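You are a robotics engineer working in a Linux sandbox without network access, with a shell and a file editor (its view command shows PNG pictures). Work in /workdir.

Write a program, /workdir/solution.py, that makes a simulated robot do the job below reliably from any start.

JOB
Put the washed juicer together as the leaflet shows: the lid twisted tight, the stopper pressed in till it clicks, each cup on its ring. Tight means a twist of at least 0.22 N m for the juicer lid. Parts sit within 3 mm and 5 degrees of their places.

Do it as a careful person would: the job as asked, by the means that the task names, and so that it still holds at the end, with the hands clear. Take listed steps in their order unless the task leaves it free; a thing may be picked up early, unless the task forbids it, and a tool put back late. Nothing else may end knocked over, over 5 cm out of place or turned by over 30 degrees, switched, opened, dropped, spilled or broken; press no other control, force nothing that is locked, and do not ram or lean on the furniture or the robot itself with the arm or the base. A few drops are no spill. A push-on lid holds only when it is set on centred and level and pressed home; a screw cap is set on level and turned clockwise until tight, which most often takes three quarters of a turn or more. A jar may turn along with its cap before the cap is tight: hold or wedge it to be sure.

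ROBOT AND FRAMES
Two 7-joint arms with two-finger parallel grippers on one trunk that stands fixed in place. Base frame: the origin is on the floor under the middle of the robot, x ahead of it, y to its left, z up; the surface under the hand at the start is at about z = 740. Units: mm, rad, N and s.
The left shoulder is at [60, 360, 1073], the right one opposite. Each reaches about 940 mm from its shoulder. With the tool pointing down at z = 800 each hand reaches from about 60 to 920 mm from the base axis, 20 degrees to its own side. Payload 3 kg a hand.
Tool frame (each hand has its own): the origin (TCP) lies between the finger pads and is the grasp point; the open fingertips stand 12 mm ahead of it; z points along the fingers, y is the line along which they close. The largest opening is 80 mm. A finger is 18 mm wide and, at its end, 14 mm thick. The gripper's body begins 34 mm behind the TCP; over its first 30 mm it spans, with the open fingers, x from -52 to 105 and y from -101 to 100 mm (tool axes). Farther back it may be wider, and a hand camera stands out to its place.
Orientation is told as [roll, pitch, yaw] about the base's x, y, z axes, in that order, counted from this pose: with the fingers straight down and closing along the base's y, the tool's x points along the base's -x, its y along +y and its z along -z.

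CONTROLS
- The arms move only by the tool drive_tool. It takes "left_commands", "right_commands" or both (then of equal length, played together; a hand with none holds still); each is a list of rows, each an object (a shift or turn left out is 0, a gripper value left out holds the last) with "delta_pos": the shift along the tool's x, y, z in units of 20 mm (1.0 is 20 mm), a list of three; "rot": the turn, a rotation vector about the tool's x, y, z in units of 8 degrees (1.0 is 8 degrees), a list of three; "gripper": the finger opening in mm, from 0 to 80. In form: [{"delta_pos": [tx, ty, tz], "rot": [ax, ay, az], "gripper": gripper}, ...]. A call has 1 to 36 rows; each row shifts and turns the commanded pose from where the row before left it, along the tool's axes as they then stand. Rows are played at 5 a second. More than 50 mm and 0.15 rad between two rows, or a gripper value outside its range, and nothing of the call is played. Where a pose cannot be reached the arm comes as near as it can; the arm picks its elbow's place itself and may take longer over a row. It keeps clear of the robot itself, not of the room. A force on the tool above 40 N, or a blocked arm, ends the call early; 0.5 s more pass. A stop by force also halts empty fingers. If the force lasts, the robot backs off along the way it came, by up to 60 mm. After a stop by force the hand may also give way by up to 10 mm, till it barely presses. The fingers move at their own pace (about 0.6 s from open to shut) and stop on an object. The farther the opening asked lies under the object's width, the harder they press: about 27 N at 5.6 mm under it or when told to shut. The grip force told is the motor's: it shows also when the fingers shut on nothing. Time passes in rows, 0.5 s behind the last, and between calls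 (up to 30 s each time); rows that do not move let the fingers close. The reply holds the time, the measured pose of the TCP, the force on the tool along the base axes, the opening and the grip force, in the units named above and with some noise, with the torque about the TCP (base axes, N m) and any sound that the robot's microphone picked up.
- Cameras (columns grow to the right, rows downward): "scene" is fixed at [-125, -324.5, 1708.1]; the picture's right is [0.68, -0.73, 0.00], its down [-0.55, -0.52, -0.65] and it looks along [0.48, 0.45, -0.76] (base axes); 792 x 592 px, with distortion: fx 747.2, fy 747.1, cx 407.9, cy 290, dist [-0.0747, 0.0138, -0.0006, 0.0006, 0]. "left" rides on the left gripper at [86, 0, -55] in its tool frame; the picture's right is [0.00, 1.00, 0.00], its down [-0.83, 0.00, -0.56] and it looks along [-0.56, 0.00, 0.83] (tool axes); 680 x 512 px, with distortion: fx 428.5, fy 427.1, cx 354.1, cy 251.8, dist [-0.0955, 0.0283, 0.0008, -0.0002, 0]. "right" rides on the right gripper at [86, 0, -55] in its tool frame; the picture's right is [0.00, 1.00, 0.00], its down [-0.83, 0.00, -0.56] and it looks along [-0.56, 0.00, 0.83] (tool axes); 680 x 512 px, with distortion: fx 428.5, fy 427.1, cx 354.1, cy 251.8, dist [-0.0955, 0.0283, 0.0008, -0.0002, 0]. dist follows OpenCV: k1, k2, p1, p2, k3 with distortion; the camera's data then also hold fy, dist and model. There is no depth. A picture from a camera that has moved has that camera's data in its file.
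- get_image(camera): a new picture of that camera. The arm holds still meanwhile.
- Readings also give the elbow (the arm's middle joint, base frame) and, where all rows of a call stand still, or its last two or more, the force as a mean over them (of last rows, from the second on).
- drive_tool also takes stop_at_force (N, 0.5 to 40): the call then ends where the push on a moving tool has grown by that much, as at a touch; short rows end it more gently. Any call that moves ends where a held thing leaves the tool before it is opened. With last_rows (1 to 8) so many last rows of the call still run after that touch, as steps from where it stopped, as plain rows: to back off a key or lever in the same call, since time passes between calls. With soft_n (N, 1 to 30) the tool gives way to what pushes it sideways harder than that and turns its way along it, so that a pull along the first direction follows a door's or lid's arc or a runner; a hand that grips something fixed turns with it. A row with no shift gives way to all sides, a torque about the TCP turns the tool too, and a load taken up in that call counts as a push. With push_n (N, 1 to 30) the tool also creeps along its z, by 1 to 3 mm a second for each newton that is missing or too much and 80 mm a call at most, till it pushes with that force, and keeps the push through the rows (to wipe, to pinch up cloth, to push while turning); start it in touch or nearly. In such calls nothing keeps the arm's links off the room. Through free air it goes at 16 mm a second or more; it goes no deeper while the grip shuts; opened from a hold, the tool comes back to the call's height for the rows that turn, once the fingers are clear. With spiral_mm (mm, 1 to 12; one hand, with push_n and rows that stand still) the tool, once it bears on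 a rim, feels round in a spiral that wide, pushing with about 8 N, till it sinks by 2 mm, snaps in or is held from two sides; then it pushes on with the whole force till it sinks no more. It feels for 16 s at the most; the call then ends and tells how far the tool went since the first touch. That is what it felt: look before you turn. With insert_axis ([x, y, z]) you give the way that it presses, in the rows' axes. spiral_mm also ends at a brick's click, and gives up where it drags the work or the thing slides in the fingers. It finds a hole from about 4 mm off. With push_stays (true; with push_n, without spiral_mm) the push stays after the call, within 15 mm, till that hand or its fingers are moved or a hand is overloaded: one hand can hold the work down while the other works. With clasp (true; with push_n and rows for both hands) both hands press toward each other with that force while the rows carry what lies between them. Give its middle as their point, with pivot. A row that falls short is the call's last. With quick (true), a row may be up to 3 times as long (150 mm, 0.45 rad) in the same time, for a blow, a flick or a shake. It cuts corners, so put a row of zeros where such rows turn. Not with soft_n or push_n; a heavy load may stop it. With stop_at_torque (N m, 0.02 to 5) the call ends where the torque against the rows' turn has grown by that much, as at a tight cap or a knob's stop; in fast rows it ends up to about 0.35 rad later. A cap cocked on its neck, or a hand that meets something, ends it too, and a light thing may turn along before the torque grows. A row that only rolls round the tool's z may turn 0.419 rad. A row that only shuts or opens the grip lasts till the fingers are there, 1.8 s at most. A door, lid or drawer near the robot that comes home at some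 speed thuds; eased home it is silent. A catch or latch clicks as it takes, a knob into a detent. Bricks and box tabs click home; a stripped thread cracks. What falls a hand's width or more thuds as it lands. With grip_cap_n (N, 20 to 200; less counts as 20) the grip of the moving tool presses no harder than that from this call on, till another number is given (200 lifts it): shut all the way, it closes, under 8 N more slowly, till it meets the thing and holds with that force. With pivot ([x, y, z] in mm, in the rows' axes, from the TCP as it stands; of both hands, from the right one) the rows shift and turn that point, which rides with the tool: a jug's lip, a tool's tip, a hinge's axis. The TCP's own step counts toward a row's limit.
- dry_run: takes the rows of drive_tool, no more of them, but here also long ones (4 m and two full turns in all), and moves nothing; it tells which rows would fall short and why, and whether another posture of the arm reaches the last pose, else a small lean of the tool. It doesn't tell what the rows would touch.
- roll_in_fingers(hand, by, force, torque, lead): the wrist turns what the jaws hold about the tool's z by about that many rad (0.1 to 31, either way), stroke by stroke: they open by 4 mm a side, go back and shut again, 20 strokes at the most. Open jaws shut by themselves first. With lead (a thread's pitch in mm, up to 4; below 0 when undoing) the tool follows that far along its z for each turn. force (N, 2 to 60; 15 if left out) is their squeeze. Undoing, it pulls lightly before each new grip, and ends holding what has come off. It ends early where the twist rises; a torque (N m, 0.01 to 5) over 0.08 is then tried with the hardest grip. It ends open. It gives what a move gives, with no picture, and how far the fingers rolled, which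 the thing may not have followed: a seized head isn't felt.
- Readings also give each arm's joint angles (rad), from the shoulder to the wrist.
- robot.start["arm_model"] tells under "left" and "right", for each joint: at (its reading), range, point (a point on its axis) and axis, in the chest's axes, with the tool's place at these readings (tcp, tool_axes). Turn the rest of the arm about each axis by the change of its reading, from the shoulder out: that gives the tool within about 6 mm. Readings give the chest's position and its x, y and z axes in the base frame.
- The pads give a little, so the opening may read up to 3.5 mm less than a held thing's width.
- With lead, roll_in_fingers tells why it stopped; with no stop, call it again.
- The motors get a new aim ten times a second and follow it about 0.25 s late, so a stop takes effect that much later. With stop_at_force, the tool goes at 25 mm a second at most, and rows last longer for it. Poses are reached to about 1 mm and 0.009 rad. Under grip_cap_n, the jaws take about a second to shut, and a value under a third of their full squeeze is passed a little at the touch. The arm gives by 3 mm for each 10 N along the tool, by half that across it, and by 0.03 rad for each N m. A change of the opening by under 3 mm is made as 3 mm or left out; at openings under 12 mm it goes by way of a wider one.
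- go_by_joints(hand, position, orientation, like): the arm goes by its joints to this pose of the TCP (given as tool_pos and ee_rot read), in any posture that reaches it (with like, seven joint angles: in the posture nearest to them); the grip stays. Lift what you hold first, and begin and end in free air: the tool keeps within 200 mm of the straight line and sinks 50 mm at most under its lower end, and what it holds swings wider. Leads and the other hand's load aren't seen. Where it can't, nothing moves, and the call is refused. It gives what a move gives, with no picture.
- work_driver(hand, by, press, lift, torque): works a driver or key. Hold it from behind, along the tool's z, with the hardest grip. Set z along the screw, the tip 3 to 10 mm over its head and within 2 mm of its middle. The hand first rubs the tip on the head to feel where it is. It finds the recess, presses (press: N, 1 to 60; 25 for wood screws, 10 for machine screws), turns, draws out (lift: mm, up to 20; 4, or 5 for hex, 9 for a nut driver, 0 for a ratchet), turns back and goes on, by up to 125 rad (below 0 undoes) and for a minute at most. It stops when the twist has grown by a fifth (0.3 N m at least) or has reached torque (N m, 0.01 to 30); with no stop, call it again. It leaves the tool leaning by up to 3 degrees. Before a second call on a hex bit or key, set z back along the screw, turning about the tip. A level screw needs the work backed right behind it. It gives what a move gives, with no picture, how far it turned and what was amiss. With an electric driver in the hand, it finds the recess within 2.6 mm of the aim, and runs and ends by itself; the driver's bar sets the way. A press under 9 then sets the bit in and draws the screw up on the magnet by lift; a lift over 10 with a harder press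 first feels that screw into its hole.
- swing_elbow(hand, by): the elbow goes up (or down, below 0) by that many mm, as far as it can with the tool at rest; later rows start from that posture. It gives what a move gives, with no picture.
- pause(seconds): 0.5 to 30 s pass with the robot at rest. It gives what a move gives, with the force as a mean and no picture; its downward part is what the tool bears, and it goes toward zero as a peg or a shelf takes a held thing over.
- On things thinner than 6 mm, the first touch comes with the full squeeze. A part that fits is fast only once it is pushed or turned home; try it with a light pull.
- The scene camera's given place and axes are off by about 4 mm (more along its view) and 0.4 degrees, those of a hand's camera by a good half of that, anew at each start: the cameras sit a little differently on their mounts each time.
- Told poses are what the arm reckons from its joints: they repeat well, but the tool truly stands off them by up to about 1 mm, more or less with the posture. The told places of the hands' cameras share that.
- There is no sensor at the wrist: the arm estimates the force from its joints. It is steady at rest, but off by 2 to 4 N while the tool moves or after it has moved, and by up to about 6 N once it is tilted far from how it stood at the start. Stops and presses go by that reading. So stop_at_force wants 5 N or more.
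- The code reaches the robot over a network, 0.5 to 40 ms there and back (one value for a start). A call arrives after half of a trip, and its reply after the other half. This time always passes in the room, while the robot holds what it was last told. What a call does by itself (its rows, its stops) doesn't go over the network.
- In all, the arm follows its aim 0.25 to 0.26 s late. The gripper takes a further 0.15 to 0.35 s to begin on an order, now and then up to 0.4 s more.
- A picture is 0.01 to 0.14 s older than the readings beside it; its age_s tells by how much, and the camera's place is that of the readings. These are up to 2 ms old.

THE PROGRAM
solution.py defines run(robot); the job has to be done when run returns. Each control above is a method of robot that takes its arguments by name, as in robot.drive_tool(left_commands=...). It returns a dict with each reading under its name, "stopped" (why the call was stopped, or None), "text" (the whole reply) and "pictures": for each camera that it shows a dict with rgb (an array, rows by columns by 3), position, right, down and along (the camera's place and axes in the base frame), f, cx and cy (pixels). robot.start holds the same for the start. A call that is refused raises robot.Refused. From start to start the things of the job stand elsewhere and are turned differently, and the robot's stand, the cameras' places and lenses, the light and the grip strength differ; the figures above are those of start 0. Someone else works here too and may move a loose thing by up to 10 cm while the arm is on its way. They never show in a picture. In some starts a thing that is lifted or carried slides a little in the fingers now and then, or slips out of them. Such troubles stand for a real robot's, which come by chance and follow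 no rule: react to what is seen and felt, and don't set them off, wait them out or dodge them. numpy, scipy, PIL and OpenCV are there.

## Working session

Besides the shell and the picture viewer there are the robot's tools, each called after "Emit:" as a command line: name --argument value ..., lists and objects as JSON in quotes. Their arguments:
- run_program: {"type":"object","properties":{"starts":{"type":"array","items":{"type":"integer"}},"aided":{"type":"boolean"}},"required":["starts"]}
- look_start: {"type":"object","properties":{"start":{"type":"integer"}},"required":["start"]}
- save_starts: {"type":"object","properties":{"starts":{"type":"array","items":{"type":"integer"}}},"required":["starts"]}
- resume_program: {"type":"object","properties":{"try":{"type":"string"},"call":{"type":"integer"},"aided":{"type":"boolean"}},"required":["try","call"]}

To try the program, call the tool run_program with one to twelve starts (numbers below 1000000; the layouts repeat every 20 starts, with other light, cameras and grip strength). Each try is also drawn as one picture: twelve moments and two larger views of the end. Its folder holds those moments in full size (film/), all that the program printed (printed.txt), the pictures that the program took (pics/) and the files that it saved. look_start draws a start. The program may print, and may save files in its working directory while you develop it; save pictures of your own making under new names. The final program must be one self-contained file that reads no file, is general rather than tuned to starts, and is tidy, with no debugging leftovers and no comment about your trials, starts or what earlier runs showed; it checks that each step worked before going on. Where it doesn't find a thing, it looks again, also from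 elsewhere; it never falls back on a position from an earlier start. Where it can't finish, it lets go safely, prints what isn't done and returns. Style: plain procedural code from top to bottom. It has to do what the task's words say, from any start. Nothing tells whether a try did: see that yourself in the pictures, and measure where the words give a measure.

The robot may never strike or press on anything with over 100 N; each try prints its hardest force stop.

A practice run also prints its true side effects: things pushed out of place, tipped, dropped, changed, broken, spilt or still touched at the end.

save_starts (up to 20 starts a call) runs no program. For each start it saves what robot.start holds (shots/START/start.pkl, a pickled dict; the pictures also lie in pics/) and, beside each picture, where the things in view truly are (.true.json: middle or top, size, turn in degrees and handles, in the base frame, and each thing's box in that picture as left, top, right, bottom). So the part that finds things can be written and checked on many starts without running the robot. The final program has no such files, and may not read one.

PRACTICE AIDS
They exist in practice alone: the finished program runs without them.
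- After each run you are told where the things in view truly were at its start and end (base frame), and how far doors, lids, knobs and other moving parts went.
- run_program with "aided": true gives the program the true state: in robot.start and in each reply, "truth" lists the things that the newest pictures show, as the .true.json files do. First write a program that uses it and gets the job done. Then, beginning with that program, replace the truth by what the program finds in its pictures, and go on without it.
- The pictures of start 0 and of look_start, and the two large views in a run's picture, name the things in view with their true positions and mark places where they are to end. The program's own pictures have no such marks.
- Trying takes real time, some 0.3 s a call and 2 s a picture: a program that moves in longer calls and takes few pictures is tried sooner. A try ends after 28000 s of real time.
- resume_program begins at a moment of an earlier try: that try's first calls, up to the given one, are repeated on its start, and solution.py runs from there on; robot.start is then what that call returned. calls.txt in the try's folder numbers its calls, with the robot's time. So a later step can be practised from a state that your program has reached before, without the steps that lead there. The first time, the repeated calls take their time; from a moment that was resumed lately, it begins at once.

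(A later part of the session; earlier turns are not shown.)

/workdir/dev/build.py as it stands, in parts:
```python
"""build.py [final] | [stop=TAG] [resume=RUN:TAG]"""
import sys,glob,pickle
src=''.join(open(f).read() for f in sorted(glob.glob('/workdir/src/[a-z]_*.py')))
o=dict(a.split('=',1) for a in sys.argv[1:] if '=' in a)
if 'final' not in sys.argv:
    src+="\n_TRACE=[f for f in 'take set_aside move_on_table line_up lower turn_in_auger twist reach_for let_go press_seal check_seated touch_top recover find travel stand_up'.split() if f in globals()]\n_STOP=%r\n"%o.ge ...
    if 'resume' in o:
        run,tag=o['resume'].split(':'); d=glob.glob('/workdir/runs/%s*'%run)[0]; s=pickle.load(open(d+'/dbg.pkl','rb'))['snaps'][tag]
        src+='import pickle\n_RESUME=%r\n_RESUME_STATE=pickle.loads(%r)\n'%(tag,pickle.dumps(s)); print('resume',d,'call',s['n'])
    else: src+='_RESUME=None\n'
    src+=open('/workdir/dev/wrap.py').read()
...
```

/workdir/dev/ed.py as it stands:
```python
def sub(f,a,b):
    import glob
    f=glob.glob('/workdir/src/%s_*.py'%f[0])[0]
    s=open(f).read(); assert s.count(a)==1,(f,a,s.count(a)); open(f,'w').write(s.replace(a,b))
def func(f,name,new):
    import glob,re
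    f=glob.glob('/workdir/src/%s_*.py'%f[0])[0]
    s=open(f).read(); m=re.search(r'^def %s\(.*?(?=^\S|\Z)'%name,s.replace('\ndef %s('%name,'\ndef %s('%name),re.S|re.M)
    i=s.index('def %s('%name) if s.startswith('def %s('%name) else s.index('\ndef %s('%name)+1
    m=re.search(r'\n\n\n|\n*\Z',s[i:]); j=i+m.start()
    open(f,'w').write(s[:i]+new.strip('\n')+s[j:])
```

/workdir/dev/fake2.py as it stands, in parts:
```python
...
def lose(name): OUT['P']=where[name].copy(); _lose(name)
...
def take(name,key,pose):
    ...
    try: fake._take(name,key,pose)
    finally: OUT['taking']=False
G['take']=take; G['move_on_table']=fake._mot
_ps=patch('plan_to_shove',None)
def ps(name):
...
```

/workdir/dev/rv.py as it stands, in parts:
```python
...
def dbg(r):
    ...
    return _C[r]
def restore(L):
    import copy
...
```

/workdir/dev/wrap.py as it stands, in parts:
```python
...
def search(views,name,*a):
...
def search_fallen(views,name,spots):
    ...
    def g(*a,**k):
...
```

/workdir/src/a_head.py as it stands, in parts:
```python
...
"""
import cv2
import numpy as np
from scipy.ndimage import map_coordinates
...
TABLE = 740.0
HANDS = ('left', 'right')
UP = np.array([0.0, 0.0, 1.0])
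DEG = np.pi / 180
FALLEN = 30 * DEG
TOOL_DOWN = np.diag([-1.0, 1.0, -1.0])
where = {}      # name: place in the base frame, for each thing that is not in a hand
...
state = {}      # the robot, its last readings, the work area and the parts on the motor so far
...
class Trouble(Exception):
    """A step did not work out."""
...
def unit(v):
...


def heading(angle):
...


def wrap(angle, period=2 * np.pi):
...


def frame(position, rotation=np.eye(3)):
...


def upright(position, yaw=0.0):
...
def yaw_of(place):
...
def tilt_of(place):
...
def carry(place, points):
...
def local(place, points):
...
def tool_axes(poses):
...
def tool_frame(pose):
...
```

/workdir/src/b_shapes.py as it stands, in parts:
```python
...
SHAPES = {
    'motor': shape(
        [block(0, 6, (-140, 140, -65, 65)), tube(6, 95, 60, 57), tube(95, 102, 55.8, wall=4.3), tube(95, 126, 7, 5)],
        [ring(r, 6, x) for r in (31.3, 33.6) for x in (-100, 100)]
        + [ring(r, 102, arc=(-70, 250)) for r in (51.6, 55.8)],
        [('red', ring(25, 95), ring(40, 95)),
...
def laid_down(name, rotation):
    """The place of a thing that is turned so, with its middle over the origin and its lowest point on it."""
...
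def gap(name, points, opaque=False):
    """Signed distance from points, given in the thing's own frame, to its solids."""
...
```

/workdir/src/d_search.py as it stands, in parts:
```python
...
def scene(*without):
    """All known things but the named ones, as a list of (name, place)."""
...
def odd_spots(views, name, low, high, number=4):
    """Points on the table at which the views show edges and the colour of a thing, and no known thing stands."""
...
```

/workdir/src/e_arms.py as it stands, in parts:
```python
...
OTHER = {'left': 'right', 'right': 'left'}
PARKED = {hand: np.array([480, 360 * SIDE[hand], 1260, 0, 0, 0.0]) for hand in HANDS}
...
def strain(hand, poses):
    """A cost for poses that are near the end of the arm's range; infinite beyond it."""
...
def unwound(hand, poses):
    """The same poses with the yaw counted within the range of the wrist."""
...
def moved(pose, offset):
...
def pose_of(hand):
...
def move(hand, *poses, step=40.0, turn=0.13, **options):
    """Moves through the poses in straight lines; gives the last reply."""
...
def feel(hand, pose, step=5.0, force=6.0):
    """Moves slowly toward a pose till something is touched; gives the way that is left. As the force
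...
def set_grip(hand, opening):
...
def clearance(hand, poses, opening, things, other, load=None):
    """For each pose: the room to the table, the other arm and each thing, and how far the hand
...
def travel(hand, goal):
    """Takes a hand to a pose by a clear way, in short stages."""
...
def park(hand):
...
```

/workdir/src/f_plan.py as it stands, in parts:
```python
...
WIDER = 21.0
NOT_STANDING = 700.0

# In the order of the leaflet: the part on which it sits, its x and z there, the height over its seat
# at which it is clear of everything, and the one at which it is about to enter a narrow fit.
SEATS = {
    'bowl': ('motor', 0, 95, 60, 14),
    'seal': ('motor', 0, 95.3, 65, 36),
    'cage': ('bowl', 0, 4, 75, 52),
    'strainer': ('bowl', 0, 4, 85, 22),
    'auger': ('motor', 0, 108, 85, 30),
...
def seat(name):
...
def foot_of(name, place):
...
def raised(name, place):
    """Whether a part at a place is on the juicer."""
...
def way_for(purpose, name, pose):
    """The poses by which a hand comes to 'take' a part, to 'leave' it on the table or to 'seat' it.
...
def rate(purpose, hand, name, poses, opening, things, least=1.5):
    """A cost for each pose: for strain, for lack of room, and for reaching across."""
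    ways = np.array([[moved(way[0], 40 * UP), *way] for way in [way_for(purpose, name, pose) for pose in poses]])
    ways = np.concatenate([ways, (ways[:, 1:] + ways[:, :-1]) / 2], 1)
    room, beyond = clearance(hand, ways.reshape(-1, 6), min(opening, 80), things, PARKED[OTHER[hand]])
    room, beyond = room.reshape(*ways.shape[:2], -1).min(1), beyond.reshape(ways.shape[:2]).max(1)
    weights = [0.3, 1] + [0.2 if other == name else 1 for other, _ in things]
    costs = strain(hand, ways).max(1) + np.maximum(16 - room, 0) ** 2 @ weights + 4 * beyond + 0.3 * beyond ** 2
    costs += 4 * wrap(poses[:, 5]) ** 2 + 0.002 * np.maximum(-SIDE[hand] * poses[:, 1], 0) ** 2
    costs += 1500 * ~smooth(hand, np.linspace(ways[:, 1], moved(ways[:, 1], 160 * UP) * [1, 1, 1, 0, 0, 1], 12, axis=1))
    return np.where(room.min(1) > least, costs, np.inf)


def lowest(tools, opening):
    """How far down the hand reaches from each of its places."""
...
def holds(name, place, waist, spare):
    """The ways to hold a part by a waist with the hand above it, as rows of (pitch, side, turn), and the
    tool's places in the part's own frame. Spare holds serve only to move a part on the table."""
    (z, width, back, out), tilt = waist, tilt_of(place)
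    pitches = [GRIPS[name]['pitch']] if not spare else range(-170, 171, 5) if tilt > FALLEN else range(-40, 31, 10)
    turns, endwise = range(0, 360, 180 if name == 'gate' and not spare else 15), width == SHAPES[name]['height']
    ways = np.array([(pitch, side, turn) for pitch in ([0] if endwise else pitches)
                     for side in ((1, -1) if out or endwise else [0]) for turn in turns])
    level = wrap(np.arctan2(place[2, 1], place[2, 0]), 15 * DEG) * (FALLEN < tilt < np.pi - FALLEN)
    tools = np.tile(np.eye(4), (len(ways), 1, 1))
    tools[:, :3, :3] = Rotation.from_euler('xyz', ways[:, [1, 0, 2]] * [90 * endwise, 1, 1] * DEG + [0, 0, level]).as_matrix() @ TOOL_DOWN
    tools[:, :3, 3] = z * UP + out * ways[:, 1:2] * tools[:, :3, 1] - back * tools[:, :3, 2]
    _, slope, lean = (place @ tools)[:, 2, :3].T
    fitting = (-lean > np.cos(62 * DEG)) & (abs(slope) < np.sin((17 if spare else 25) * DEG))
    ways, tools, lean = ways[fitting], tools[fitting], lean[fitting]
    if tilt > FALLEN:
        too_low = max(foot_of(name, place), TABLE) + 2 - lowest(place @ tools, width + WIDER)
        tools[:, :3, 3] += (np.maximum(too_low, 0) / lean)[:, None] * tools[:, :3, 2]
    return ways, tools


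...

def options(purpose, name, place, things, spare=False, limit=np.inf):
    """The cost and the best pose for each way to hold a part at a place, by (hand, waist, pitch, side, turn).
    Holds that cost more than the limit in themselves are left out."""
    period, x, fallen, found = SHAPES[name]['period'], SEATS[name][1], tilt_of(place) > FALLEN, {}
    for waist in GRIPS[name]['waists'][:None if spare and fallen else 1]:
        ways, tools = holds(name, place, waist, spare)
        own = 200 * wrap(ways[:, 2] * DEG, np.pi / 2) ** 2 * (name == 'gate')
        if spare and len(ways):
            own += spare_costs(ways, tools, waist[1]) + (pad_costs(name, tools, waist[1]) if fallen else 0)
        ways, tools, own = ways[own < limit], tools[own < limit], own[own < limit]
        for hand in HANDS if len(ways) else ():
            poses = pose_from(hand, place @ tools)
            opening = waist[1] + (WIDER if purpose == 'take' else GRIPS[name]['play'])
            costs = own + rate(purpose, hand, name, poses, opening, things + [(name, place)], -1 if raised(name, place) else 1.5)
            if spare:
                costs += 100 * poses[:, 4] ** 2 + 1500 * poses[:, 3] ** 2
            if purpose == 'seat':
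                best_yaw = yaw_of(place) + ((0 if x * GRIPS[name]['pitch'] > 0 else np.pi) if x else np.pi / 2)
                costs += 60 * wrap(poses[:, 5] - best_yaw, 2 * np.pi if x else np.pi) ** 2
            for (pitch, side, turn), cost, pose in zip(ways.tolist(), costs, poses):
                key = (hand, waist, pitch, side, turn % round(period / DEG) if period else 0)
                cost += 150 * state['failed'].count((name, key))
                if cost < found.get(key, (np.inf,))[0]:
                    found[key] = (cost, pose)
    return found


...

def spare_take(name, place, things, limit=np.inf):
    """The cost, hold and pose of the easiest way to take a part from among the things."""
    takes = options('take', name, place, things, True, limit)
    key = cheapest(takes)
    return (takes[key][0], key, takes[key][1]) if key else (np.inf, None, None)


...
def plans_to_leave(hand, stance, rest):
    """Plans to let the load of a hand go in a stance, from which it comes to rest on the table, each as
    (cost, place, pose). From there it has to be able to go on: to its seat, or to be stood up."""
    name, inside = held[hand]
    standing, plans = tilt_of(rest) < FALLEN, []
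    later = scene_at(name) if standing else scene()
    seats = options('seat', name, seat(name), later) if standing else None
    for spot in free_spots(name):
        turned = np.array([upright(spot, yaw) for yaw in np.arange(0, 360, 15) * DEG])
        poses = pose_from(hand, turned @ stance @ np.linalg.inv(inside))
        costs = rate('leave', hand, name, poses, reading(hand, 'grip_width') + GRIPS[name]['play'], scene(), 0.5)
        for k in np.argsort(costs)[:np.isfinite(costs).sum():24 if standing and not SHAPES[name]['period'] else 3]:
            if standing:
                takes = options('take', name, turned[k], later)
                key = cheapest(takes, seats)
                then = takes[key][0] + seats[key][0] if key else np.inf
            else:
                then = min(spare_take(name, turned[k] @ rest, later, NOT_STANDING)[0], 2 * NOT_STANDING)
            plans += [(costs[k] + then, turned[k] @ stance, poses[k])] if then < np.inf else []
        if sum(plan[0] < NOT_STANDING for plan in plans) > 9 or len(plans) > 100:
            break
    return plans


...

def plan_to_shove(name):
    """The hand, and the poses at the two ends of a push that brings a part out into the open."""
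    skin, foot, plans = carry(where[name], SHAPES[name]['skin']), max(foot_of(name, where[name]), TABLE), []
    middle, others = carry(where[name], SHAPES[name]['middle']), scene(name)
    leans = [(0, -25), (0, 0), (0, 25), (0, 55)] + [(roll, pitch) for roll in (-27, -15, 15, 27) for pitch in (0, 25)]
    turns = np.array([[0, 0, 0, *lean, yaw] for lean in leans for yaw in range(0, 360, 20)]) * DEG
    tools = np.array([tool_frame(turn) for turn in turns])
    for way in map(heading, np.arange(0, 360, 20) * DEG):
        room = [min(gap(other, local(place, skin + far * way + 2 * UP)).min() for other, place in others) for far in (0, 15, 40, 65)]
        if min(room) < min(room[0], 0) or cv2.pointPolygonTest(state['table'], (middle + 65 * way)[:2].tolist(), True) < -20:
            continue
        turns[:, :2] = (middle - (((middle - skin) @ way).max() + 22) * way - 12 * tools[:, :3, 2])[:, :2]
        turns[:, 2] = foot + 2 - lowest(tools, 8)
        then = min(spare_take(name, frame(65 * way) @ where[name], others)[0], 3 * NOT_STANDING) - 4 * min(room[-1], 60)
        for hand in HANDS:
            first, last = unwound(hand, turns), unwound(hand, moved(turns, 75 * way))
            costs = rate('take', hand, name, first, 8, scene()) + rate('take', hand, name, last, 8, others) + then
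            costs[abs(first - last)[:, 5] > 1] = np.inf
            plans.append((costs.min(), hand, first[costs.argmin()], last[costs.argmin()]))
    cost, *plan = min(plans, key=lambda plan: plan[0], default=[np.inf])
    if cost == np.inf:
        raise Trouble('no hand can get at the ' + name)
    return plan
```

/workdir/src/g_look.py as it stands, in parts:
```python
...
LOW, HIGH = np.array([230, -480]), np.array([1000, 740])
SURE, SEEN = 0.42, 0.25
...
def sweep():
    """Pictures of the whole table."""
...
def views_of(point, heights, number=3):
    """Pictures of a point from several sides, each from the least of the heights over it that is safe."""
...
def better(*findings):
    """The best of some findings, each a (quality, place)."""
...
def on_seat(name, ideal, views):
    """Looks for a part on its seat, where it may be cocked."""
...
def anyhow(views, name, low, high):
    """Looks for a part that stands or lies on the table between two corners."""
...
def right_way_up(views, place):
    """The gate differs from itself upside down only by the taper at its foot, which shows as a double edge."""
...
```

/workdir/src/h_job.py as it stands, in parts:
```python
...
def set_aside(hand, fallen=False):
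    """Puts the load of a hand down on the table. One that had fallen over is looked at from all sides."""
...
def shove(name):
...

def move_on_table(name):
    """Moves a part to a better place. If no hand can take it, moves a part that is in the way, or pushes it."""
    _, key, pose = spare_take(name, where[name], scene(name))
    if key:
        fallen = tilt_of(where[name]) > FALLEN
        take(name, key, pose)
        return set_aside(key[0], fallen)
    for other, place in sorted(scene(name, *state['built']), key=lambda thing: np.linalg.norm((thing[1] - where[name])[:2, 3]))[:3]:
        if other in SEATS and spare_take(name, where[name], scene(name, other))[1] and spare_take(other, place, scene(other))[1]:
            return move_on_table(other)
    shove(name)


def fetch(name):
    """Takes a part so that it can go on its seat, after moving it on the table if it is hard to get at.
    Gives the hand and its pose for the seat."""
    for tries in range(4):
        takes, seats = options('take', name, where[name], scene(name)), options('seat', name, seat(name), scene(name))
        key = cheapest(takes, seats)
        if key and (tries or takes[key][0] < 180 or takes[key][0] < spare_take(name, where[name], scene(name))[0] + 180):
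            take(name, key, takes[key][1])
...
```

View /workdir/runs/034_start122/film.png

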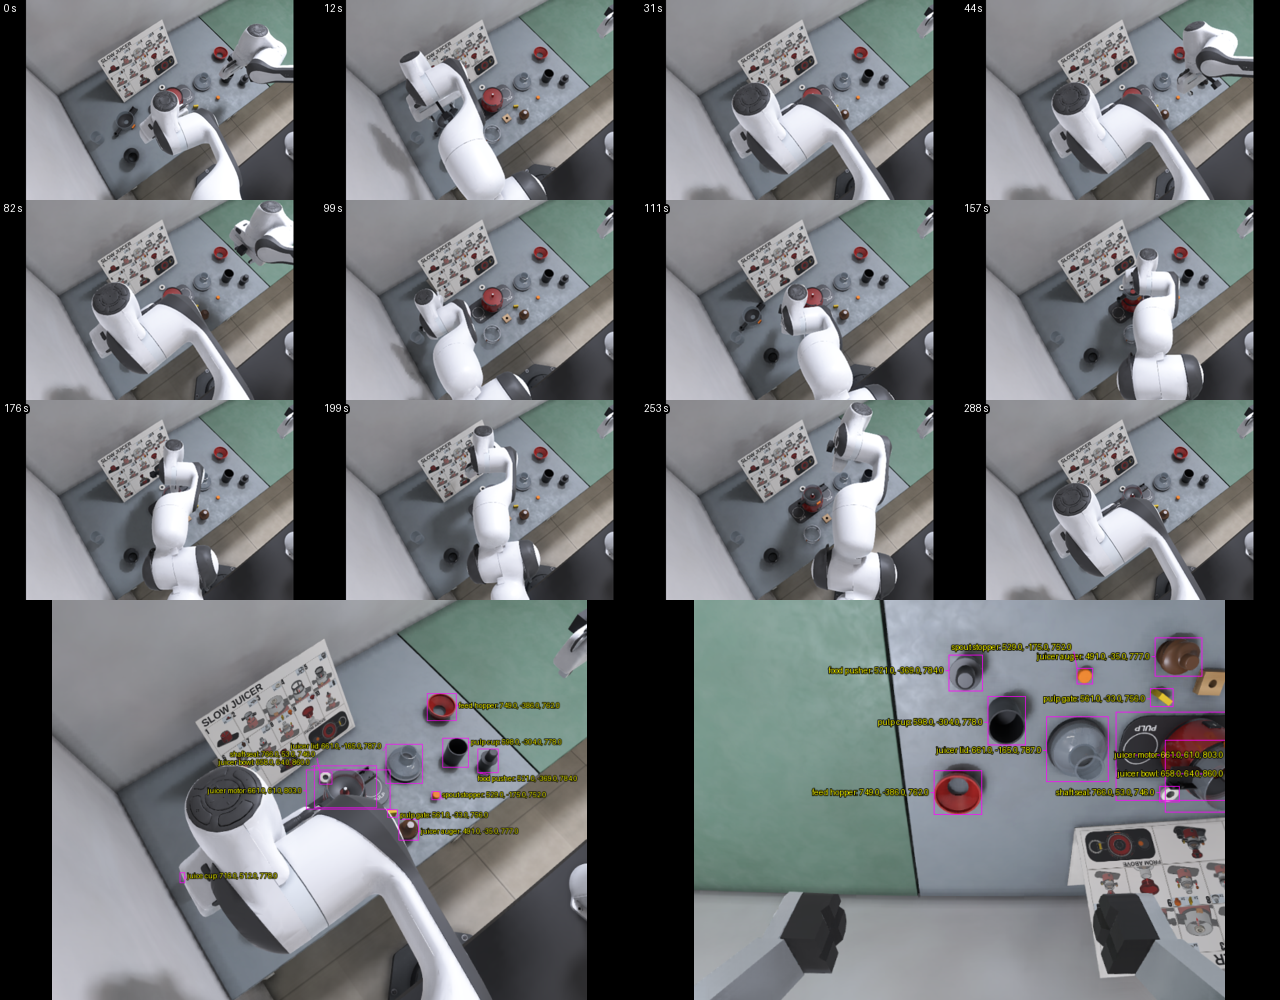

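```bash
cd /workdir/dev && cat > t43.py <<'E'
from rv import *
L=[L for L in dbg('034_start122')['looks'] if L['n']==140][0]; restore(L)
print({k:(v[:3,3].round().tolist(),round(yaw_of(v)/DEG)) for k,v in where.items()})
for xy in ((776,51),(768.9,50.3),(766,53)):
    where['seal']=upright([*xy,TABLE]); things=scene('seal'); names=['table','arm']+[n for n,_ in things]
    out=[]
    for hand in HANDS:
      for roll in (-20,-10,0,10,20):
        for pitch in range(-40,61,10):
            poses=unwound(hand,np.array([[*xy,TABLE+8,roll*DEG,pitch*DEG,y*DEG] for y in range(0,360,10)]))
            poses[:,:3]-=10*tool_axes(poses)[:,:,2]
            for op in (54.5,):
                room,beyond=clearance(hand,poses,op,things,PARKED[OTHER[hand]]); st=strain(hand,poses)
                for p,r,b,s in zip(poses,room,beyond,st):
                    if np.isfinite(s): out.append((r[2:].min(),hand,roll,pitch,round(p[5]/DEG),names[2+r[2:].argmin()],'table %.1f'%r[0],round(b),round(s)))
    out.sort(reverse=True); print(xy)
    for o in out[:5]+[o for o in out if o[2]==0][:5]: print('  %.1f'%o[0],*o[1:])
E
python t43.py
```

```text
{'motor': ([662.0, 60.0, 740.0], -88), 'leaflet': ([942.0, 86.0, 742.0], -85), 'block': ([535.0, 50.0, 740.0], 0), 'hopper': ([749.0, -387.0, 740.0], 0), 'gate': ([561.0, -34.0, 740.0], 150), 'stopper': ([529.0, -176.0, 740.0], 0), 'auger': ([492.0, -35.0, 740.0], 0), 'cage': ([507.0, 174.0, 740.0], 0), 'strainer': ([530.0, 413.0, 740.0], 0), 'lid': ([661.0, -166.0, 740.0], 0), 'pulp cup': ([598.0, -305.0, 740.0], 0), 'pusher': ([521.0, -370.0, 740.0], 0), 'juice cup': ([717.0, 512.0, 740.0], 0), 'bowl': ([662.0, 60.0, 835.0], -88)}
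(776, 51)
  11.7 left 10 0 -210 motor table -0.0 0 165
  6.7 left -10 30 50 motor table -2.5 0 145
  6.7 right -20 -20 130 bowl table -7.3 0 118
  6.1 left 10 0 -200 motor table -0.0 0 111
  4.8 left 10 -10 -150 leaflet table -1.0 0 94
  4.3 left 0 0 -150 motor table 6.0 0 109
  3.9 left 0 0 -210 motor table 6.0 0 116
  3.6 left 0 0 -160 motor table 6.0 0 109
  3.4 left 0 0 -220 motor table 6.0 0 157
  0.6 left 0 0 -200 motor table 6.0 0 109
(768.9, 50.3)
  6.2 right -20 -20 140 motor table -7.3 0 142
  5.5 left 20 0 -200 motor table -6.0 0 127
  4.7 left 10 0 -210 motor table -0.0 0 143
  4.5 left 10 -20 -140 leaflet table -1.9 0 110
  3.9 right -20 -20 130 motor table -7.3 0 95
  0.7 left 0 -10 -140 motor table 4.9 0 153
  -1.0 left 0 0 -220 motor table 6.0 0 134
  -1.8 left 0 0 -150 motor table 6.0 0 88
  -2.9 left 0 0 -160 motor table 6.0 0 88
  -3.2 left 0 0 -210 motor table 6.0 0 94
(766, 53)
  7.2 left 10 -20 -140 leaflet table -1.9 0 98
  3.7 left 20 0 -200 motor table -6.0 0 118
  3.0 left 10 -30 -130 motor table -2.5 0 107
  2.8 right -20 -20 140 motor table -7.3 0 136
  2.6 left 10 0 -210 motor table -0.0 0 132
  0.2 left 0 -10 -140 motor table 4.9 0 137
  -2.4 left 0 0 -150 motor table 6.0 0 76
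  -5.0 left 0 0 -220 motor table 6.0 0 123
  -5.7 left 0 0 -210 motor table 6.0 0 83
  -6.5 left 0 0 -160 motor table 6.0 0 76
```

```bash
cd /workdir/dev && cat > t44.py <<'E'
from rv import *
L=[L for L in dbg('034_start122')['looks'] if L['n']==140][0]; restore(L)
name='seal'; where['seal']=upright([768.9,50.3,TABLE])
skin, foot, plans = carry(where[name], SHAPES[name]['skin']), max(foot_of(name, where[name]), TABLE), []
middle, others = carry(where[name], SHAPES[name]['middle']), scene(name)
leans = [(0, -25), (0, 0), (0, 25), (0, 55)] + [(roll, pitch) for roll in (-27, -15, 15, 27) for pitch in (0, 25)]
turns = np.array([[0, 0, 0, *lean, yaw] for lean in leans for yaw in range(0, 360, 20)]) * DEG
tools = np.array([tool_frame(turn) for turn in turns])
for a in np.arange(0, 360, 20):
    way=heading(a*DEG)
    room = [min(gap(other, local(place, skin + far * way + 2 * UP)).min() for other, place in others) for far in (0, 15, 40, 65)]
    turns[:, :2] = (middle - (((middle - skin) @ way).max() + 22) * way - 12 * tools[:, :3, 2])[:, :2]
    turns[:, 2] = foot + 2 - lowest(tools, 8)
    t=''
    for hand in HANDS:
        first, last = unwound(hand, turns), unwound(hand, moved(turns, 75 * way))
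        A,B=rate('take', hand, name, first, 8, scene()), rate('take', hand, name, last, 8, others)
        t+=' %s first %d last %d both %d'%(hand,np.isfinite(A).sum(),np.isfinite(B).sum(),np.isfinite(A+B).sum())
    print(a,np.round(room),round(cv2.pointPolygonTest(state['table'], (middle + 65 * way)[:2].tolist(), True)),t)
E
python t44.py
```

```text
0 [24. 39. 24. -1.] 86  left first 0 last 1 both 0 right first 0 last 0 both 0
20 [24. 38. 25.  1.] 98  left first 0 last 1 both 0 right first 0 last 0 both 0
40 [24. 35. 31. 11.] 106  left first 0 last 1 both 0 right first 0 last 0 both 0
60 [24. 32. 41. 27.] 115  left first 0 last 8 both 0 right first 1 last 0 both 0
80 [24. 27. 32. 37.] 130  left first 0 last 7 both 0 right first 6 last 0 both 0
100 [24. 22. 18. 15.] 150  left first 1 last 4 both 0 right first 5 last 0 both 0
120 [24. 17.  5. -1.] 172  left first 0 last 1 both 0 right first 6 last 0 both 0
140 [24. 12. -0. -8.] 194  left first 1 last 0 both 0 right first 2 last 0 both 0
160 [24. 10. -8. -8.] 208  left first 1 last 0 both 0 right first 1 last 0 both 0
180 [24.  9. -8. -8.] 205  left first 1 last 0 both 0 right first 0 last 0 both 0
200 [24.  9. -4. -8.] 195  left first 1 last 0 both 0 right first 0 last 0 both 0
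220 [24. 12. -2. -2.] 177  left first 0 last 0 both 0 right first 0 last 0 both 0
240 [24. 16.  2. -2.] 155  left first 6 last 0 both 0 right first 0 last 2 both 0
260 [24. 21. 15. 10.] 133  left first 10 last 0 both 0 right first 0 last 2 both 0
280 [24. 26. 29. 33.] 112  left first 3 last 2 both 0 right first 0 last 4 both 0
300 [24. 31. 42. 36.] 95  left first 2 last 0 both 0 right first 0 last 5 both 0
320 [24. 35. 36. 18.] 85  left first 0 last 1 both 0 right first 0 last 2 both 0
340 [24. 38. 28.  5.] 81  left first 0 last 1 both 0 right first 0 last 1 both 0
```

```bash
cd /workdir && cat dev/drill.py; for r in runs/009* runs/010* runs/011* runs/020* runs/028* runs/031* runs/033* runs/034*; do [ -f $r/log.txt ] && python - $r <<'E'
import sys,re
r=sys.argv[1]; ls=open(r+'/log.txt').read().split('\n'); t0=None; 
for i,l in enumerate(ls):
    m=re.search(r'w ([\d.]+) ([\d.]+)',l)
    if re.search(r'^\s*\d+ +[\d.]+ take ',l): tk=i
    if '!!!' in l and 'is not in the' in l:
        mv=[x for x in ls[tk:i] if '     . ' in x]
        k=next((j for j,x in enumerate(mv) if float(re.search(r' w [\d.]+ ([\d.]+)',x)[1])>3),0)
        P=lambda x:eval(re.search(r'(\[.*?\])',x)[1])
        import numpy as np
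        path=sum(np.linalg.norm(np.subtract(P(a),P(b))) for a,b in zip(mv[k:],mv[k+1:]))
        print(r[5:],l.split('!!!')[1][:45],'| dt %.1f path %.0f'%(float(mv[-1].split()[1])-float(mv[k].split()[1]),path),P(mv[-1]),'drill' if any('DRILL' in x.upper() for x in ls[tk:i]) else '')
E
done
```

```text
# ================= practice: let parts drop on purpose in the course of the job
_take1=take
def take(name,key,pose):
    _take1(name,key,pose); hand=key[0]
    if 'todo' not in _D:
        x=int(abs(state['robot'].start['right_tool_pos'][0])*10); _D['R']=np.random.default_rng(x+_SEED)
        _D['todo']=[str(n) for n in _D['R'].choice(_DRILL,_COUNT,replace=False)]; print('drops',_D['todo'])
    if name in _D['todo']:
        _D['todo'].remove(name); R=_D['R']; p=pose_of(hand); goal=moved(p,[0,0,R.uniform(50,130)])
        goal[4]+=R.uniform(15,35)*DEG*(-1 if p[4]>0.3 else 1); goal[:2]+=unit(where['motor'][:2,3]-p[:2])*R.uniform(0,30)
        try: travel(hand,goal)
        except Trouble:
            if hand not in held: raise
        act('drive_tool',**{hand+'_commands':[{'gripper':min(reading(hand,'grip_width')+25,80)},{},{},{}]})
        _L('!!! DROPPED',name); check_hold(hand)
020_start42  travel the bowl is not in the left hand | dt 3.2 path 205 [705.1, 176.6, 935.8] 
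020_start42  take the bowl is not in the left hand | dt 1.3 path 27 [684.7, 312.9, 808.2] 
020_start42  take the bowl is not in the left hand | dt 1.3 path 31 [687.7, 314.2, 808.9] 
020_start42  travel the auger is not in the left hand | dt 2.4 path 131 [492.2, -33.9, 942.4] 
020_start57  travel the auger is not in the right hand | dt 2.7 path 147 [436.7, -207.3, 959.2] 
028_start61  move_on_table the gate is not in the left ha | dt 4.8 path 132 [475.1, 279.5, 906.2] 
028_start63  move_on_table the gate is not in the right h | dt 5.3 path 119 [728.1, -199.4, 891.8] 
028_start69  travel the gate is not in the right hand | dt 3.4 path 42 [545.0, 205.3, 814.2] 
028_start69  travel the hopper is not in the right hand | dt 19.1 path 1140 [820.9, -358.1, 928.4] 
028_start69  take the pusher is not in the left hand | dt 1.3 path 31 [503.3, -243.9, 852.4] 
028_start85  move_on_table the gate is not in the right h | dt 4.9 path 125 [719.8, -13.0, 902.5] 
031_start61  move_on_table the gate is not in the left ha | dt 5.2 path 144 [473.5, 278.6, 906.4] 
031_start66  take the seal is not in the right hand | dt 1.1 path 30 [311.4, 233.4, 788.2] 
031_start67  move_on_table the stopper is not in the left | dt 6.6 path 210 [621.3, 19.8, 901.5] 
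031_start72  set_aside the bowl is not in the left hand | dt 11.8 path 414 [757.5, 432.4, 805.0] 
031_start72  move_on_table the stopper is not in the righ | dt 5.2 path 157 [602.8, -241.5, 900.7] 
031_start85  move_on_table the gate is not in the right h | dt 5.4 path 137 [721.0, -11.4, 904.8] 
031_start85  take the seal is not in the right hand | dt 1.1 path 30 [411.5, 141.5, 787.8] 
033_start105  travel the seal is not in the right hand | dt 3.0 path 160 [411.7, 142.8, 918.1] 
033_start105  travel the seal is not in the right hand | dt 2.4 path 54 [414.3, 141.9, 812.4] 
033_start105  travel the juice cup is not in the left hand | dt 4.6 path 256 [527.9, 203.2, 943.0] 
033_start112  take the seal is not in the left hand | dt 1.8 path 31 [492.7, -86.4, 788.2] 
034_start122  travel the seal is not in the left hand | dt 3.9 path 178 [757.4, 52.3, 917.9] 
034_start124  travel the pusher is not in the right hand | dt 2.8 path 159 [413.8, -222.1, 981.0] 
034_start131  travel the pusher is not in the right hand | dt 3.7 path 251 [465.2, -180.6, 1072.2] 
```

```bash
cd /workdir/dev && cat fake2.py | head -70; cat > _e.py <<'E'
from ed import *
sub('f','''    return np.where(room.min(1) > least, costs, np.inf)''','''    return np.where((room[:, 2:].min(1) > least) & (room[:, :2].min(1) > 0.5), costs, np.inf)''')
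sub('f','''    """The ways to hold a part by a waist with the hand above it, as rows of (pitch, side, turn), and the
    tool's places in the part's own frame. Spare holds serve only to move a part on the table."""''','''    """The ways to hold a part by a waist with the hand above it, as rows of (pitch, side, shift, turn), and
    the tool's places in the part's own frame. Spare holds serve only to move a part on the table; the
    tight ones among them may be off its middle."""''')
sub('f','''    ways = np.array([(pitch, side, turn) for pitch in ([0] if endwise else pitches)
                     for side in ((1, -1) if out or endwise else [0]) for turn in turns])''','''    ways = np.array(list(product([0] if endwise else pitches, (1, -1) if out or endwise else [0],
                                 (-6, 0, 6) if spare == TIGHT else [0], turns)))''')
sub('f','''ways[:, [1, 0, 2]] * [90 * endwise, 1, 1] * DEG + [0, 0, level]).as_matrix() @ TOOL_DOWN
    tools[:, :3, 3] = z * UP + out * ways[:, 1:2] * tools[:, :3, 1] - back * tools[:, :3, 2]''','''ways[:, [1, 0, 3]] * [90 * endwise, 1, 1] * DEG + [0, 0, level]).as_matrix() @ TOOL_DOWN
    tools[:, :3, 3] = z * UP + ways[:, 2:3] * tools[:, :3, 0] + out * ways[:, 1:2] * tools[:, :3, 1] - back * tools[:, :3, 2]''')
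sub('f','''def options(purpose, name, place, things, spare=False, limit=np.inf):
    """The cost and the best pose for each way to hold a part at a place, by (hand, waist, pitch, side, turn).
    Holds that cost more than the limit in themselves are left out."""''','''def options(purpose, name, place, things, spare=None, limit=np.inf):
    """The cost and the best pose for each way to hold a part at a place, by (hand, waist, pitch, side,
    shift, turn). Holds that cost more than the limit in themselves are left out."""''')
sub('f','''        own = 200 * wrap(ways[:, 2] * DEG, np.pi / 2) ** 2 * (name == 'gate')''','''        own = 200 * wrap(ways[:, 3] * DEG, np.pi / 2) ** 2 * (name == 'gate') + 5 * abs(ways[:, 2])''')
sub('f','''            costs = own + rate(purpose, hand, name, poses, opening, things + [(name, place)], -1 if raised(name, place) else 1.5)''','''            least = GRAZE if spare == TIGHT else -1 if raised(name, place) else 1.5
            costs = own + rate(purpose, hand, name, poses, opening, things + [(name, place)], least)''')
sub('f','''            for (pitch, side, turn), cost, pose in zip(ways.tolist(), costs, poses):
                key = (hand, waist, pitch, side, turn % round(period / DEG) if period else 0)''','''            for (*way, turn), cost, pose in zip(ways.tolist(), costs, poses):
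                key = (hand, waist, *way, turn % round(period / DEG) if period else 0)''')
sub('f','''def spare_take(name, place, things, limit=np.inf):''','''def spare_take(name, place, things, spare=ROOMY, limit=np.inf):''')
sub('f','''    takes = options('take', name, place, things, True, limit)''','''    takes = options('take', name, place, things, spare, limit)''')
sub('f','''spare_take(name, turned[k] @ rest, later, NOT_STANDING)''','''spare_take(name, turned[k] @ rest, later, limit=NOT_STANDING)''')
sub('f','''NOT_STANDING = 700.0
''','''NOT_STANDING = 700.0
ROOMY, TIGHT = 'roomy', 'tight'
GRAZE = -2.5
''')
sub('a','''import cv2
''','''from itertools import product

import cv2
''')
func('f','plan_to_shove','''def plan_to_shove(name):
    """The hand, and the poses at the two ends of a push that brings a part out into the open; or None."""
    skin, foot, plans = carry(where[name], SHAPES[name]['skin']), max(foot_of(name, where[name]), TABLE), []
    middle, others = carry(where[name], SHAPES[name]['middle']), scene(name)
    turns = np.array([[0, 0, 0, *turn] for turn in product(range(-26, 27, 13), (-25, 0, 25, 50), range(0, 360, 20))]) * DEG
    tools = np.array([tool_frame(turn) for turn in turns])
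    for way in map(heading, np.arange(0, 360, 20) * DEG):
        room = [min(gap(other, local(place, skin + far * way + 2 * UP)).min() for other, place in others) for far in range(0, 61, 15)]
        turns[:, :2] = (middle - (((middle - skin) @ way).max() + 19) * way - 12 * tools[:, :3, 2])[:, :2]
        turns[:, 2] = foot + 2 - lowest(tools, 8)
        for hand in HANDS if room[2] > min(room[0], 10) else ():
            first = unwound(hand, turns)
            costs = rate('take', hand, name, first, 8, scene(), GRAZE)
            for stage in (2, 4):
                first, costs, goal = first[costs < np.inf], costs[costs < np.inf], frame(15 * stage * way) @ where[name]
                inside = cv2.pointPolygonTest(state['table'], (middle + 15 * stage * way)[:2].tolist(), True)
                if not len(costs) or min(room[:stage + 1]) < min(room[0], 0) or inside < -20:
                    break
                last = moved(first, (15 * stage + 6) * way)
                costs = np.maximum(costs, rate('take', hand, name, last, 8, others, GRAZE))
                k = costs.argmin()
                plans += [(costs[k] - 4 * min(room[stage], 60), goal, hand, first[k], last[k])] * int(costs[k] < np.inf)
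    plans = sorted(plans, key=lambda plan: plan[0])[:12]
    costs = [plan[0] + min(spare_take(name, plan[1], others)[0], 2 * NOT_STANDING) for plan in plans]
    return plans[np.argmin(costs)][2:] if plans else None
''')
func('h','shove','''def shove(name, hand, first, last):
    """Pushes a part along the table with the fingertips."""
    park(OTHER[hand])
    set_grip(hand, 8)
    travel(hand, way_for('take', name, first)[0])
    if feel(hand, first) < 4.5:
        move(hand, last, step=5, stop_at_force=12)
    move(hand, way_for('take', name, pose_of(hand))[0], step=15)
    lose(name)
    find(name)
''')
func('h','move_on_table','''def move_on_table(name):
    """Moves a part to a better place. If there is no room to take it, moves a part that is in the way,
    or tries a tight hold, or pushes it."""
    _, key, pose = spare_take(name, where[name], scene(name))
    if not key:
        for other, place in sorted(scene(name, *state['built']), key=lambda thing: np.linalg.norm((thing[1] - where[name])[:2, 3]))[:3]:
            if other in SEATS and spare_take(name, where[name], scene(name, other))[1] and spare_take(other, place, scene(other))[1]:
                return move_on_table(other)
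        _, key, pose = spare_take(name, where[name], scene(name), TIGHT)
    missed = sum(failure[0] == name for failure in state['failed'])
    push = plan_to_shove(name) if not key or missed % 3 == 2 else None
    if push:
        state['failed'].append((name, None))
        return shove(name, *push)
    if not key:
        raise Trouble('no hand can get at the ' + name)
    fallen = tilt_of(where[name]) > FALLEN
    take(name, key, pose)
    set_aside(key[0], fallen)
''')
func('g','anyhow','''def anyhow(views, name, low, high, spots=()):
    """Looks for a part that stands or lies on the table between two corners."""
    low = np.maximum(low, [state['table'][:, 0].min() - 80, LOW[1]])
    high = np.maximum(high, low + 100)
    return better(search(views, name, low, high), search_fallen(views, name, [*spots, *odd_spots(views, name, low, high)]))
''')
func('g','find','''def look_closer(name, quality, place):
    """Looks from close by at a part that seems to have fallen over, or that has been seen only dimly."""
    if quality == 0 or quality > SURE and tilt_of(place) < FALLEN and name != 'gate':
        return quality, place
    where[name] = place
    spot = np.append(carry(place, SHAPES[name]['middle'])[:2], TABLE)
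    views = views_of(spot, SHAPES[name]['reach'] + np.array([60, 90, 120, 170, 230]))
    del where[name]
    if views:
        quality, place = better(search(views, name, spot[:2] - 25, spot[:2] + 25), search_fallen(views, name, [spot]))
    return right_way_up(views, place) if views and name == 'gate' and quality > SEEN else (quality, place)


def find(name):
    """Looks for a lost part: on its seat if it was lost there, on the table close by, then all over."""
    near, goal, views, best = state['lost'][name], seat(name), [], (0.0, None)
    if near[2] > TABLE + 4 and np.linalg.norm((near - goal[:3, 3])[:2]) < 80:
        seen = views_of(goal[:3, 3], (130, 180, 230))
        best = better(best, on_seat(name, goal, seen), on_seat(name, frame(12 * UP) @ goal, seen))
    if best[0] < SURE:
        below = np.append(near[:2], TABLE)
        views = views_of(below, (200, 270, 345))
        best = better(best, look_closer(name, *anyhow(views, name, near[:2] - 170, near[:2] + 170, [below])))
    if best[0] < SURE:
        best = better(best, look_closer(name, *anyhow(views + sweep(), name, LOW, HIGH)))
    if best[0] < SEEN:
        raise Trouble('the %s is not to be seen' % name)
    where[name] = best[1]
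    del state['lost'][name]
''')
E
python _e.py; python build.py; grep -n "_TRACE" build.py
cat > t45.py <<'E'
"""coverage of the ways to get at a small part near the motor and the leaflet"""
from rv import *
import time
R=np.random.default_rng(int(sys.argv[3])); name=sys.argv[1]; snaps=[('034_start122','put_on seal'),('033_start105','put_on seal'),('033_start110','put_on seal'),('034_start123','put_on seal'),('034_start131','put_on seal'),('033_start107','put_on seal')]
tally={}
for i in range(int(sys.argv[2])):
    r,tag=snaps[i%len(snaps)]; restore(dbg(r)['snaps'][tag]); where.pop(name)
    while True:
        rests=SHAPES[name]['rests']; rest=(0,0) if name=='seal' else rests[0]
        M=where['motor']; xy=M[:2,3]+[R.uniform(40,200),R.uniform(-150,150)]
        P=upright([*xy,TABLE],R.uniform(0,7))@laid_down(name,Rotation.from_rotvec(np.array([*rest,0])*DEG).as_matrix())
        sk=carry(P,SHAPES[name]['skin']); g={o:gap(o,local(p,sk+2*UP)).min() for o,p in scene()}
        if min(g.values())>0 and local(where['leaflet'],P[:3,3])[1]<-96: break
    where[name]=P; t=time.time(); steps=[]
    for k in range(5):
        if spare_take(name,where[name],scene(name))[1]: steps.append('roomy'); break
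        if spare_take(name,where[name],scene(name),TIGHT)[1]: steps.append('tight'); break
        p=plan_to_shove(name)
        if not p: steps.append('NONE'); break
        d=(p[2]-p[1])[:3]; where[name]=frame(d-6*unit(d))@where[name]; steps.append('shove%d/%d'%(np.linalg.norm(d),np.arctan2(d[1],d[0])/DEG))
    print(r,(xy-M[:2,3]).round(),'motor %.0f leaflet %.0f'%(g['motor'],g['leaflet']),steps,'%.0fs'%(time.time()-t),flush=True)
E
export OMP_NUM_THREADS=1 OPENBLAS_NUM_THREADS=1; (timeout 540 python t45.py seal 36 0 > /tmp/o1 2>&1 &) ; timeout 540 python t45.py gate 36 1 > /tmp/o2 2>&1; sleep 5; grep -v "\['roomy'\]" /tmp/o1 /tmp/o2; wc -l /tmp/o1 /tmp/o2
```

```text
"""fallen parts on the stand-in: python fake2.py part[,part] first count [v]"""
from fake import *
import fake
def rest_of(name,P):
    z=P[2,:3]; best=None
    for rest in [(0,0)]+SHAPES[name]['rests']+[(0,180)]*(name=='gate'):
        R=Rotation.from_rotvec(np.array([*rest,0])*DEG).as_matrix(); per=SHAPES[name]['period']
        for spin in ([np.arctan2(z[1],z[0])-np.arctan2(R[2,1],R[2,0])] if not per else np.arange(0,2*np.pi,per)):
            zz=(R@upright([0,0,0],-spin)[:3,:3])[2]
            if best is None or zz@z>best[0]: best=(zz@z,zz)
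    a,b=P[:3,:3]@best[1],UP; ax=np.cross(a,b); R=Rotation.from_rotvec(unit(ax)*np.arccos(np.clip(a@b,-1,1))).as_matrix()@P[:3,:3]
    return frame([*carry(P,SHAPES[name]['middle'])[:2],TABLE])@laid_down(name,R)
_lose=patch('lose',None)
def lose(name): OUT['P']=where[name].copy(); _lose(name)
G['lose']=lose
def find(name): where[name]=rest_of(name,OUT['P']); del state['lost'][name]; LOG.append('t%d'%round(tilt_of(where[name])/DEG))
G['find']=find
def take(name,key,pose):
    OUT.update(taking=True,width=key[1][1]-1); LOG.append('%s %s z%d p%d'%(name[:3],key[0][0],key[1][0],key[2]))
    try: fake._take(name,key,pose)
    finally: OUT['taking']=False
G['take']=take; G['move_on_table']=fake._mot
_ps=patch('plan_to_shove',None)
def ps(name):
    h,a,b=_ps(name); LOG.append('SHOVE %s p%d'%(h[0],a[4]/DEG)); where[name]=frame((b-a)[:3]*0.85)@where[name]; return h,a,b
G['plan_to_shove']=ps
def scenario(name,seed):
    R=np.random.default_rng(seed); s=20+seed%20; r=Fake()
    state.update(robot=r, readings=r.start, area=(470,-470,900), built=['motor'], failed=[], blocked=[], lost={}, snapped=False); setup(s)
    for other in list(SEATS)[:list(SEATS).index(name)]: where[other]=seat(other); state['built'].append(other)
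    rests=SHAPES[name]['rests']+[(0,180)]*(name=='gate'); old=where.pop(name)
    for _ in range(200):
        rest=rests[0 if R.random()<0.6 else R.integers(len(rests))]
        spot=old[:3,3]+max(R.uniform(-0.6,0.8),0)*(where['motor']-old)[:3,3]+[*R.normal(0,40,2),0]; spot[2]=TABLE
        P=upright(spot,R.uniform(0,7))@laid_down(name,Rotation.from_rotvec(np.array([*rest,0])*DEG).as_matrix())
        sk=carry(P,SHAPES[name]['skin'])
        if min(gap(o,local(Q,sk)).min() for o,Q in scene())>1 and spot[0]>state['table'][:,0].min()-20: break
    where[name]=P; return s,rest,spot
if __name__=='__main__':
  for name in sys.argv[1].split(','):
    ok=0; n=int(sys.argv[3]); takes=0; t=time.time()
    for seed in range(int(sys.argv[2]),int(sys.argv[2])+n):
        LOG.clear(); s,rest,spot=scenario(name,seed)
        try: good=persist(put_on,name)
        except Exception: LOG.append(traceback.format_exc()[-700:]); good=False
        ok+=good; takes+=sum(' z' in l for l in LOG)*good
        if not good or len(sys.argv)>4:
            msgs=[]; [msgs.append(l) for l in LOG if l not in msgs or not l.startswith('[')]
            print(' ',name,seed,rest,spot[:2].round().tolist(),', '.join(msgs)[:260])
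    print(name,'ok %d/%d'%(ok,n),'takes %.1f'%(takes/max(ok,1)),'%.0fs'%(time.time()-t),flush=True)
1860 lines
6:    src+="\n_TRACE=[f for f in 'take set_aside move_on_table line_up lower turn_in_auger twist reach_for let_go press_seal check_seated touch_top recover find travel stand_up'.split() if f in globals()]\n_STOP=%r\n"%o.get('stop')
/tmp/o1:033_start105 [ 88. -23.] motor 5 leaflet 57 ['tight'] 1s
/tmp/o1:034_start131 [126. -17.] motor 44 leaflet 16 ['tight'] 1s
/tmp/o1:033_start107 [130. -72.] motor 50 leaflet 16 ['tight'] 1s
/tmp/o1:034_start122 [86. 26.] motor 4 leaflet 81 ['tight'] 1s
/tmp/o1:034_start131 [132.  31.] motor 50 leaflet 4 ['NONE'] 7s
/tmp/o1:033_start110 [114.   2.] motor 31 leaflet 12 ['NONE'] 3s
/tmp/o1:034_start122 [ 98. -25.] motor 15 leaflet 74 ['tight'] 1s
/tmp/o1:033_start110 [108.  26.] motor 26 leaflet 18 ['NONE'] 4s
/tmp/o2:033_start105 [93. 87.] motor 8 leaflet 37 ['tight'] 1s
/tmp/o2:034_start123 [ 123. -115.] motor 36 leaflet 52 ['tight'] 1s
/tmp/o2:033_start107 [122.   3.] motor 36 leaflet 23 ['NONE'] 5s
/tmp/o2:033_start110 [79. 81.] motor 1 leaflet 49 ['tight'] 1s
/tmp/o2:034_start123 [151. -96.] motor 63 leaflet 22 ['tight'] 1s
/tmp/o2:034_start131 [95. 13.] motor 14 leaflet 43 ['NONE'] 5s
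/tmp/o2:033_start107 [107.  49.] motor 24 leaflet 41 ['tight'] 1s
/tmp/o2:033_start105 [ 98. -15.] motor 13 leaflet 42 ['tight'] 1s
/tmp/o2:033_start110 [ 90. -56.] motor 4 leaflet 31 ['shove36/80', 'NONE'] 8s
/tmp/o2:034_start122 [163.   8.] motor 78 leaflet 3 ['shove35/-100', 'NONE'] 5s
/tmp/o2:033_start105 [ 89. -31.] motor 5 leaflet 55 ['shove36/80', 'shove36/59', 'NONE'] 15s
/tmp/o2:033_start110 [98. 42.] motor 13 leaflet 25 ['tight'] 1s
/tmp/o2:033_start105 [111. -38.] motor 28 leaflet 35 ['tight'] 1s
/tmp/o2:033_start110 [102.  87.] motor 19 leaflet 23 ['shove66/100', 'roomy'] 6s
/tmp/o2:034_start123 [86. 85.] motor 8 leaflet 93 ['tight'] 1s
/tmp/o2:034_start122 [136. -72.] motor 52 leaflet 41 ['shove65/-80', 'roomy'] 10s
/tmp/o2:033_start105 [  86. -121.] motor 2 leaflet 70 ['tight'] 1s
/tmp/o2:033_start110 [109.  56.] motor 25 leaflet 15 ['shove36/-100', 'shove36/-100', 'NONE'] 7s
/tmp/o2:034_start131 [120. -23.] motor 35 leaflet 19 ['shove36/100', 'NONE'] 9s
  36 /tmp/o1
  36 /tmp/o2
  72 total
```

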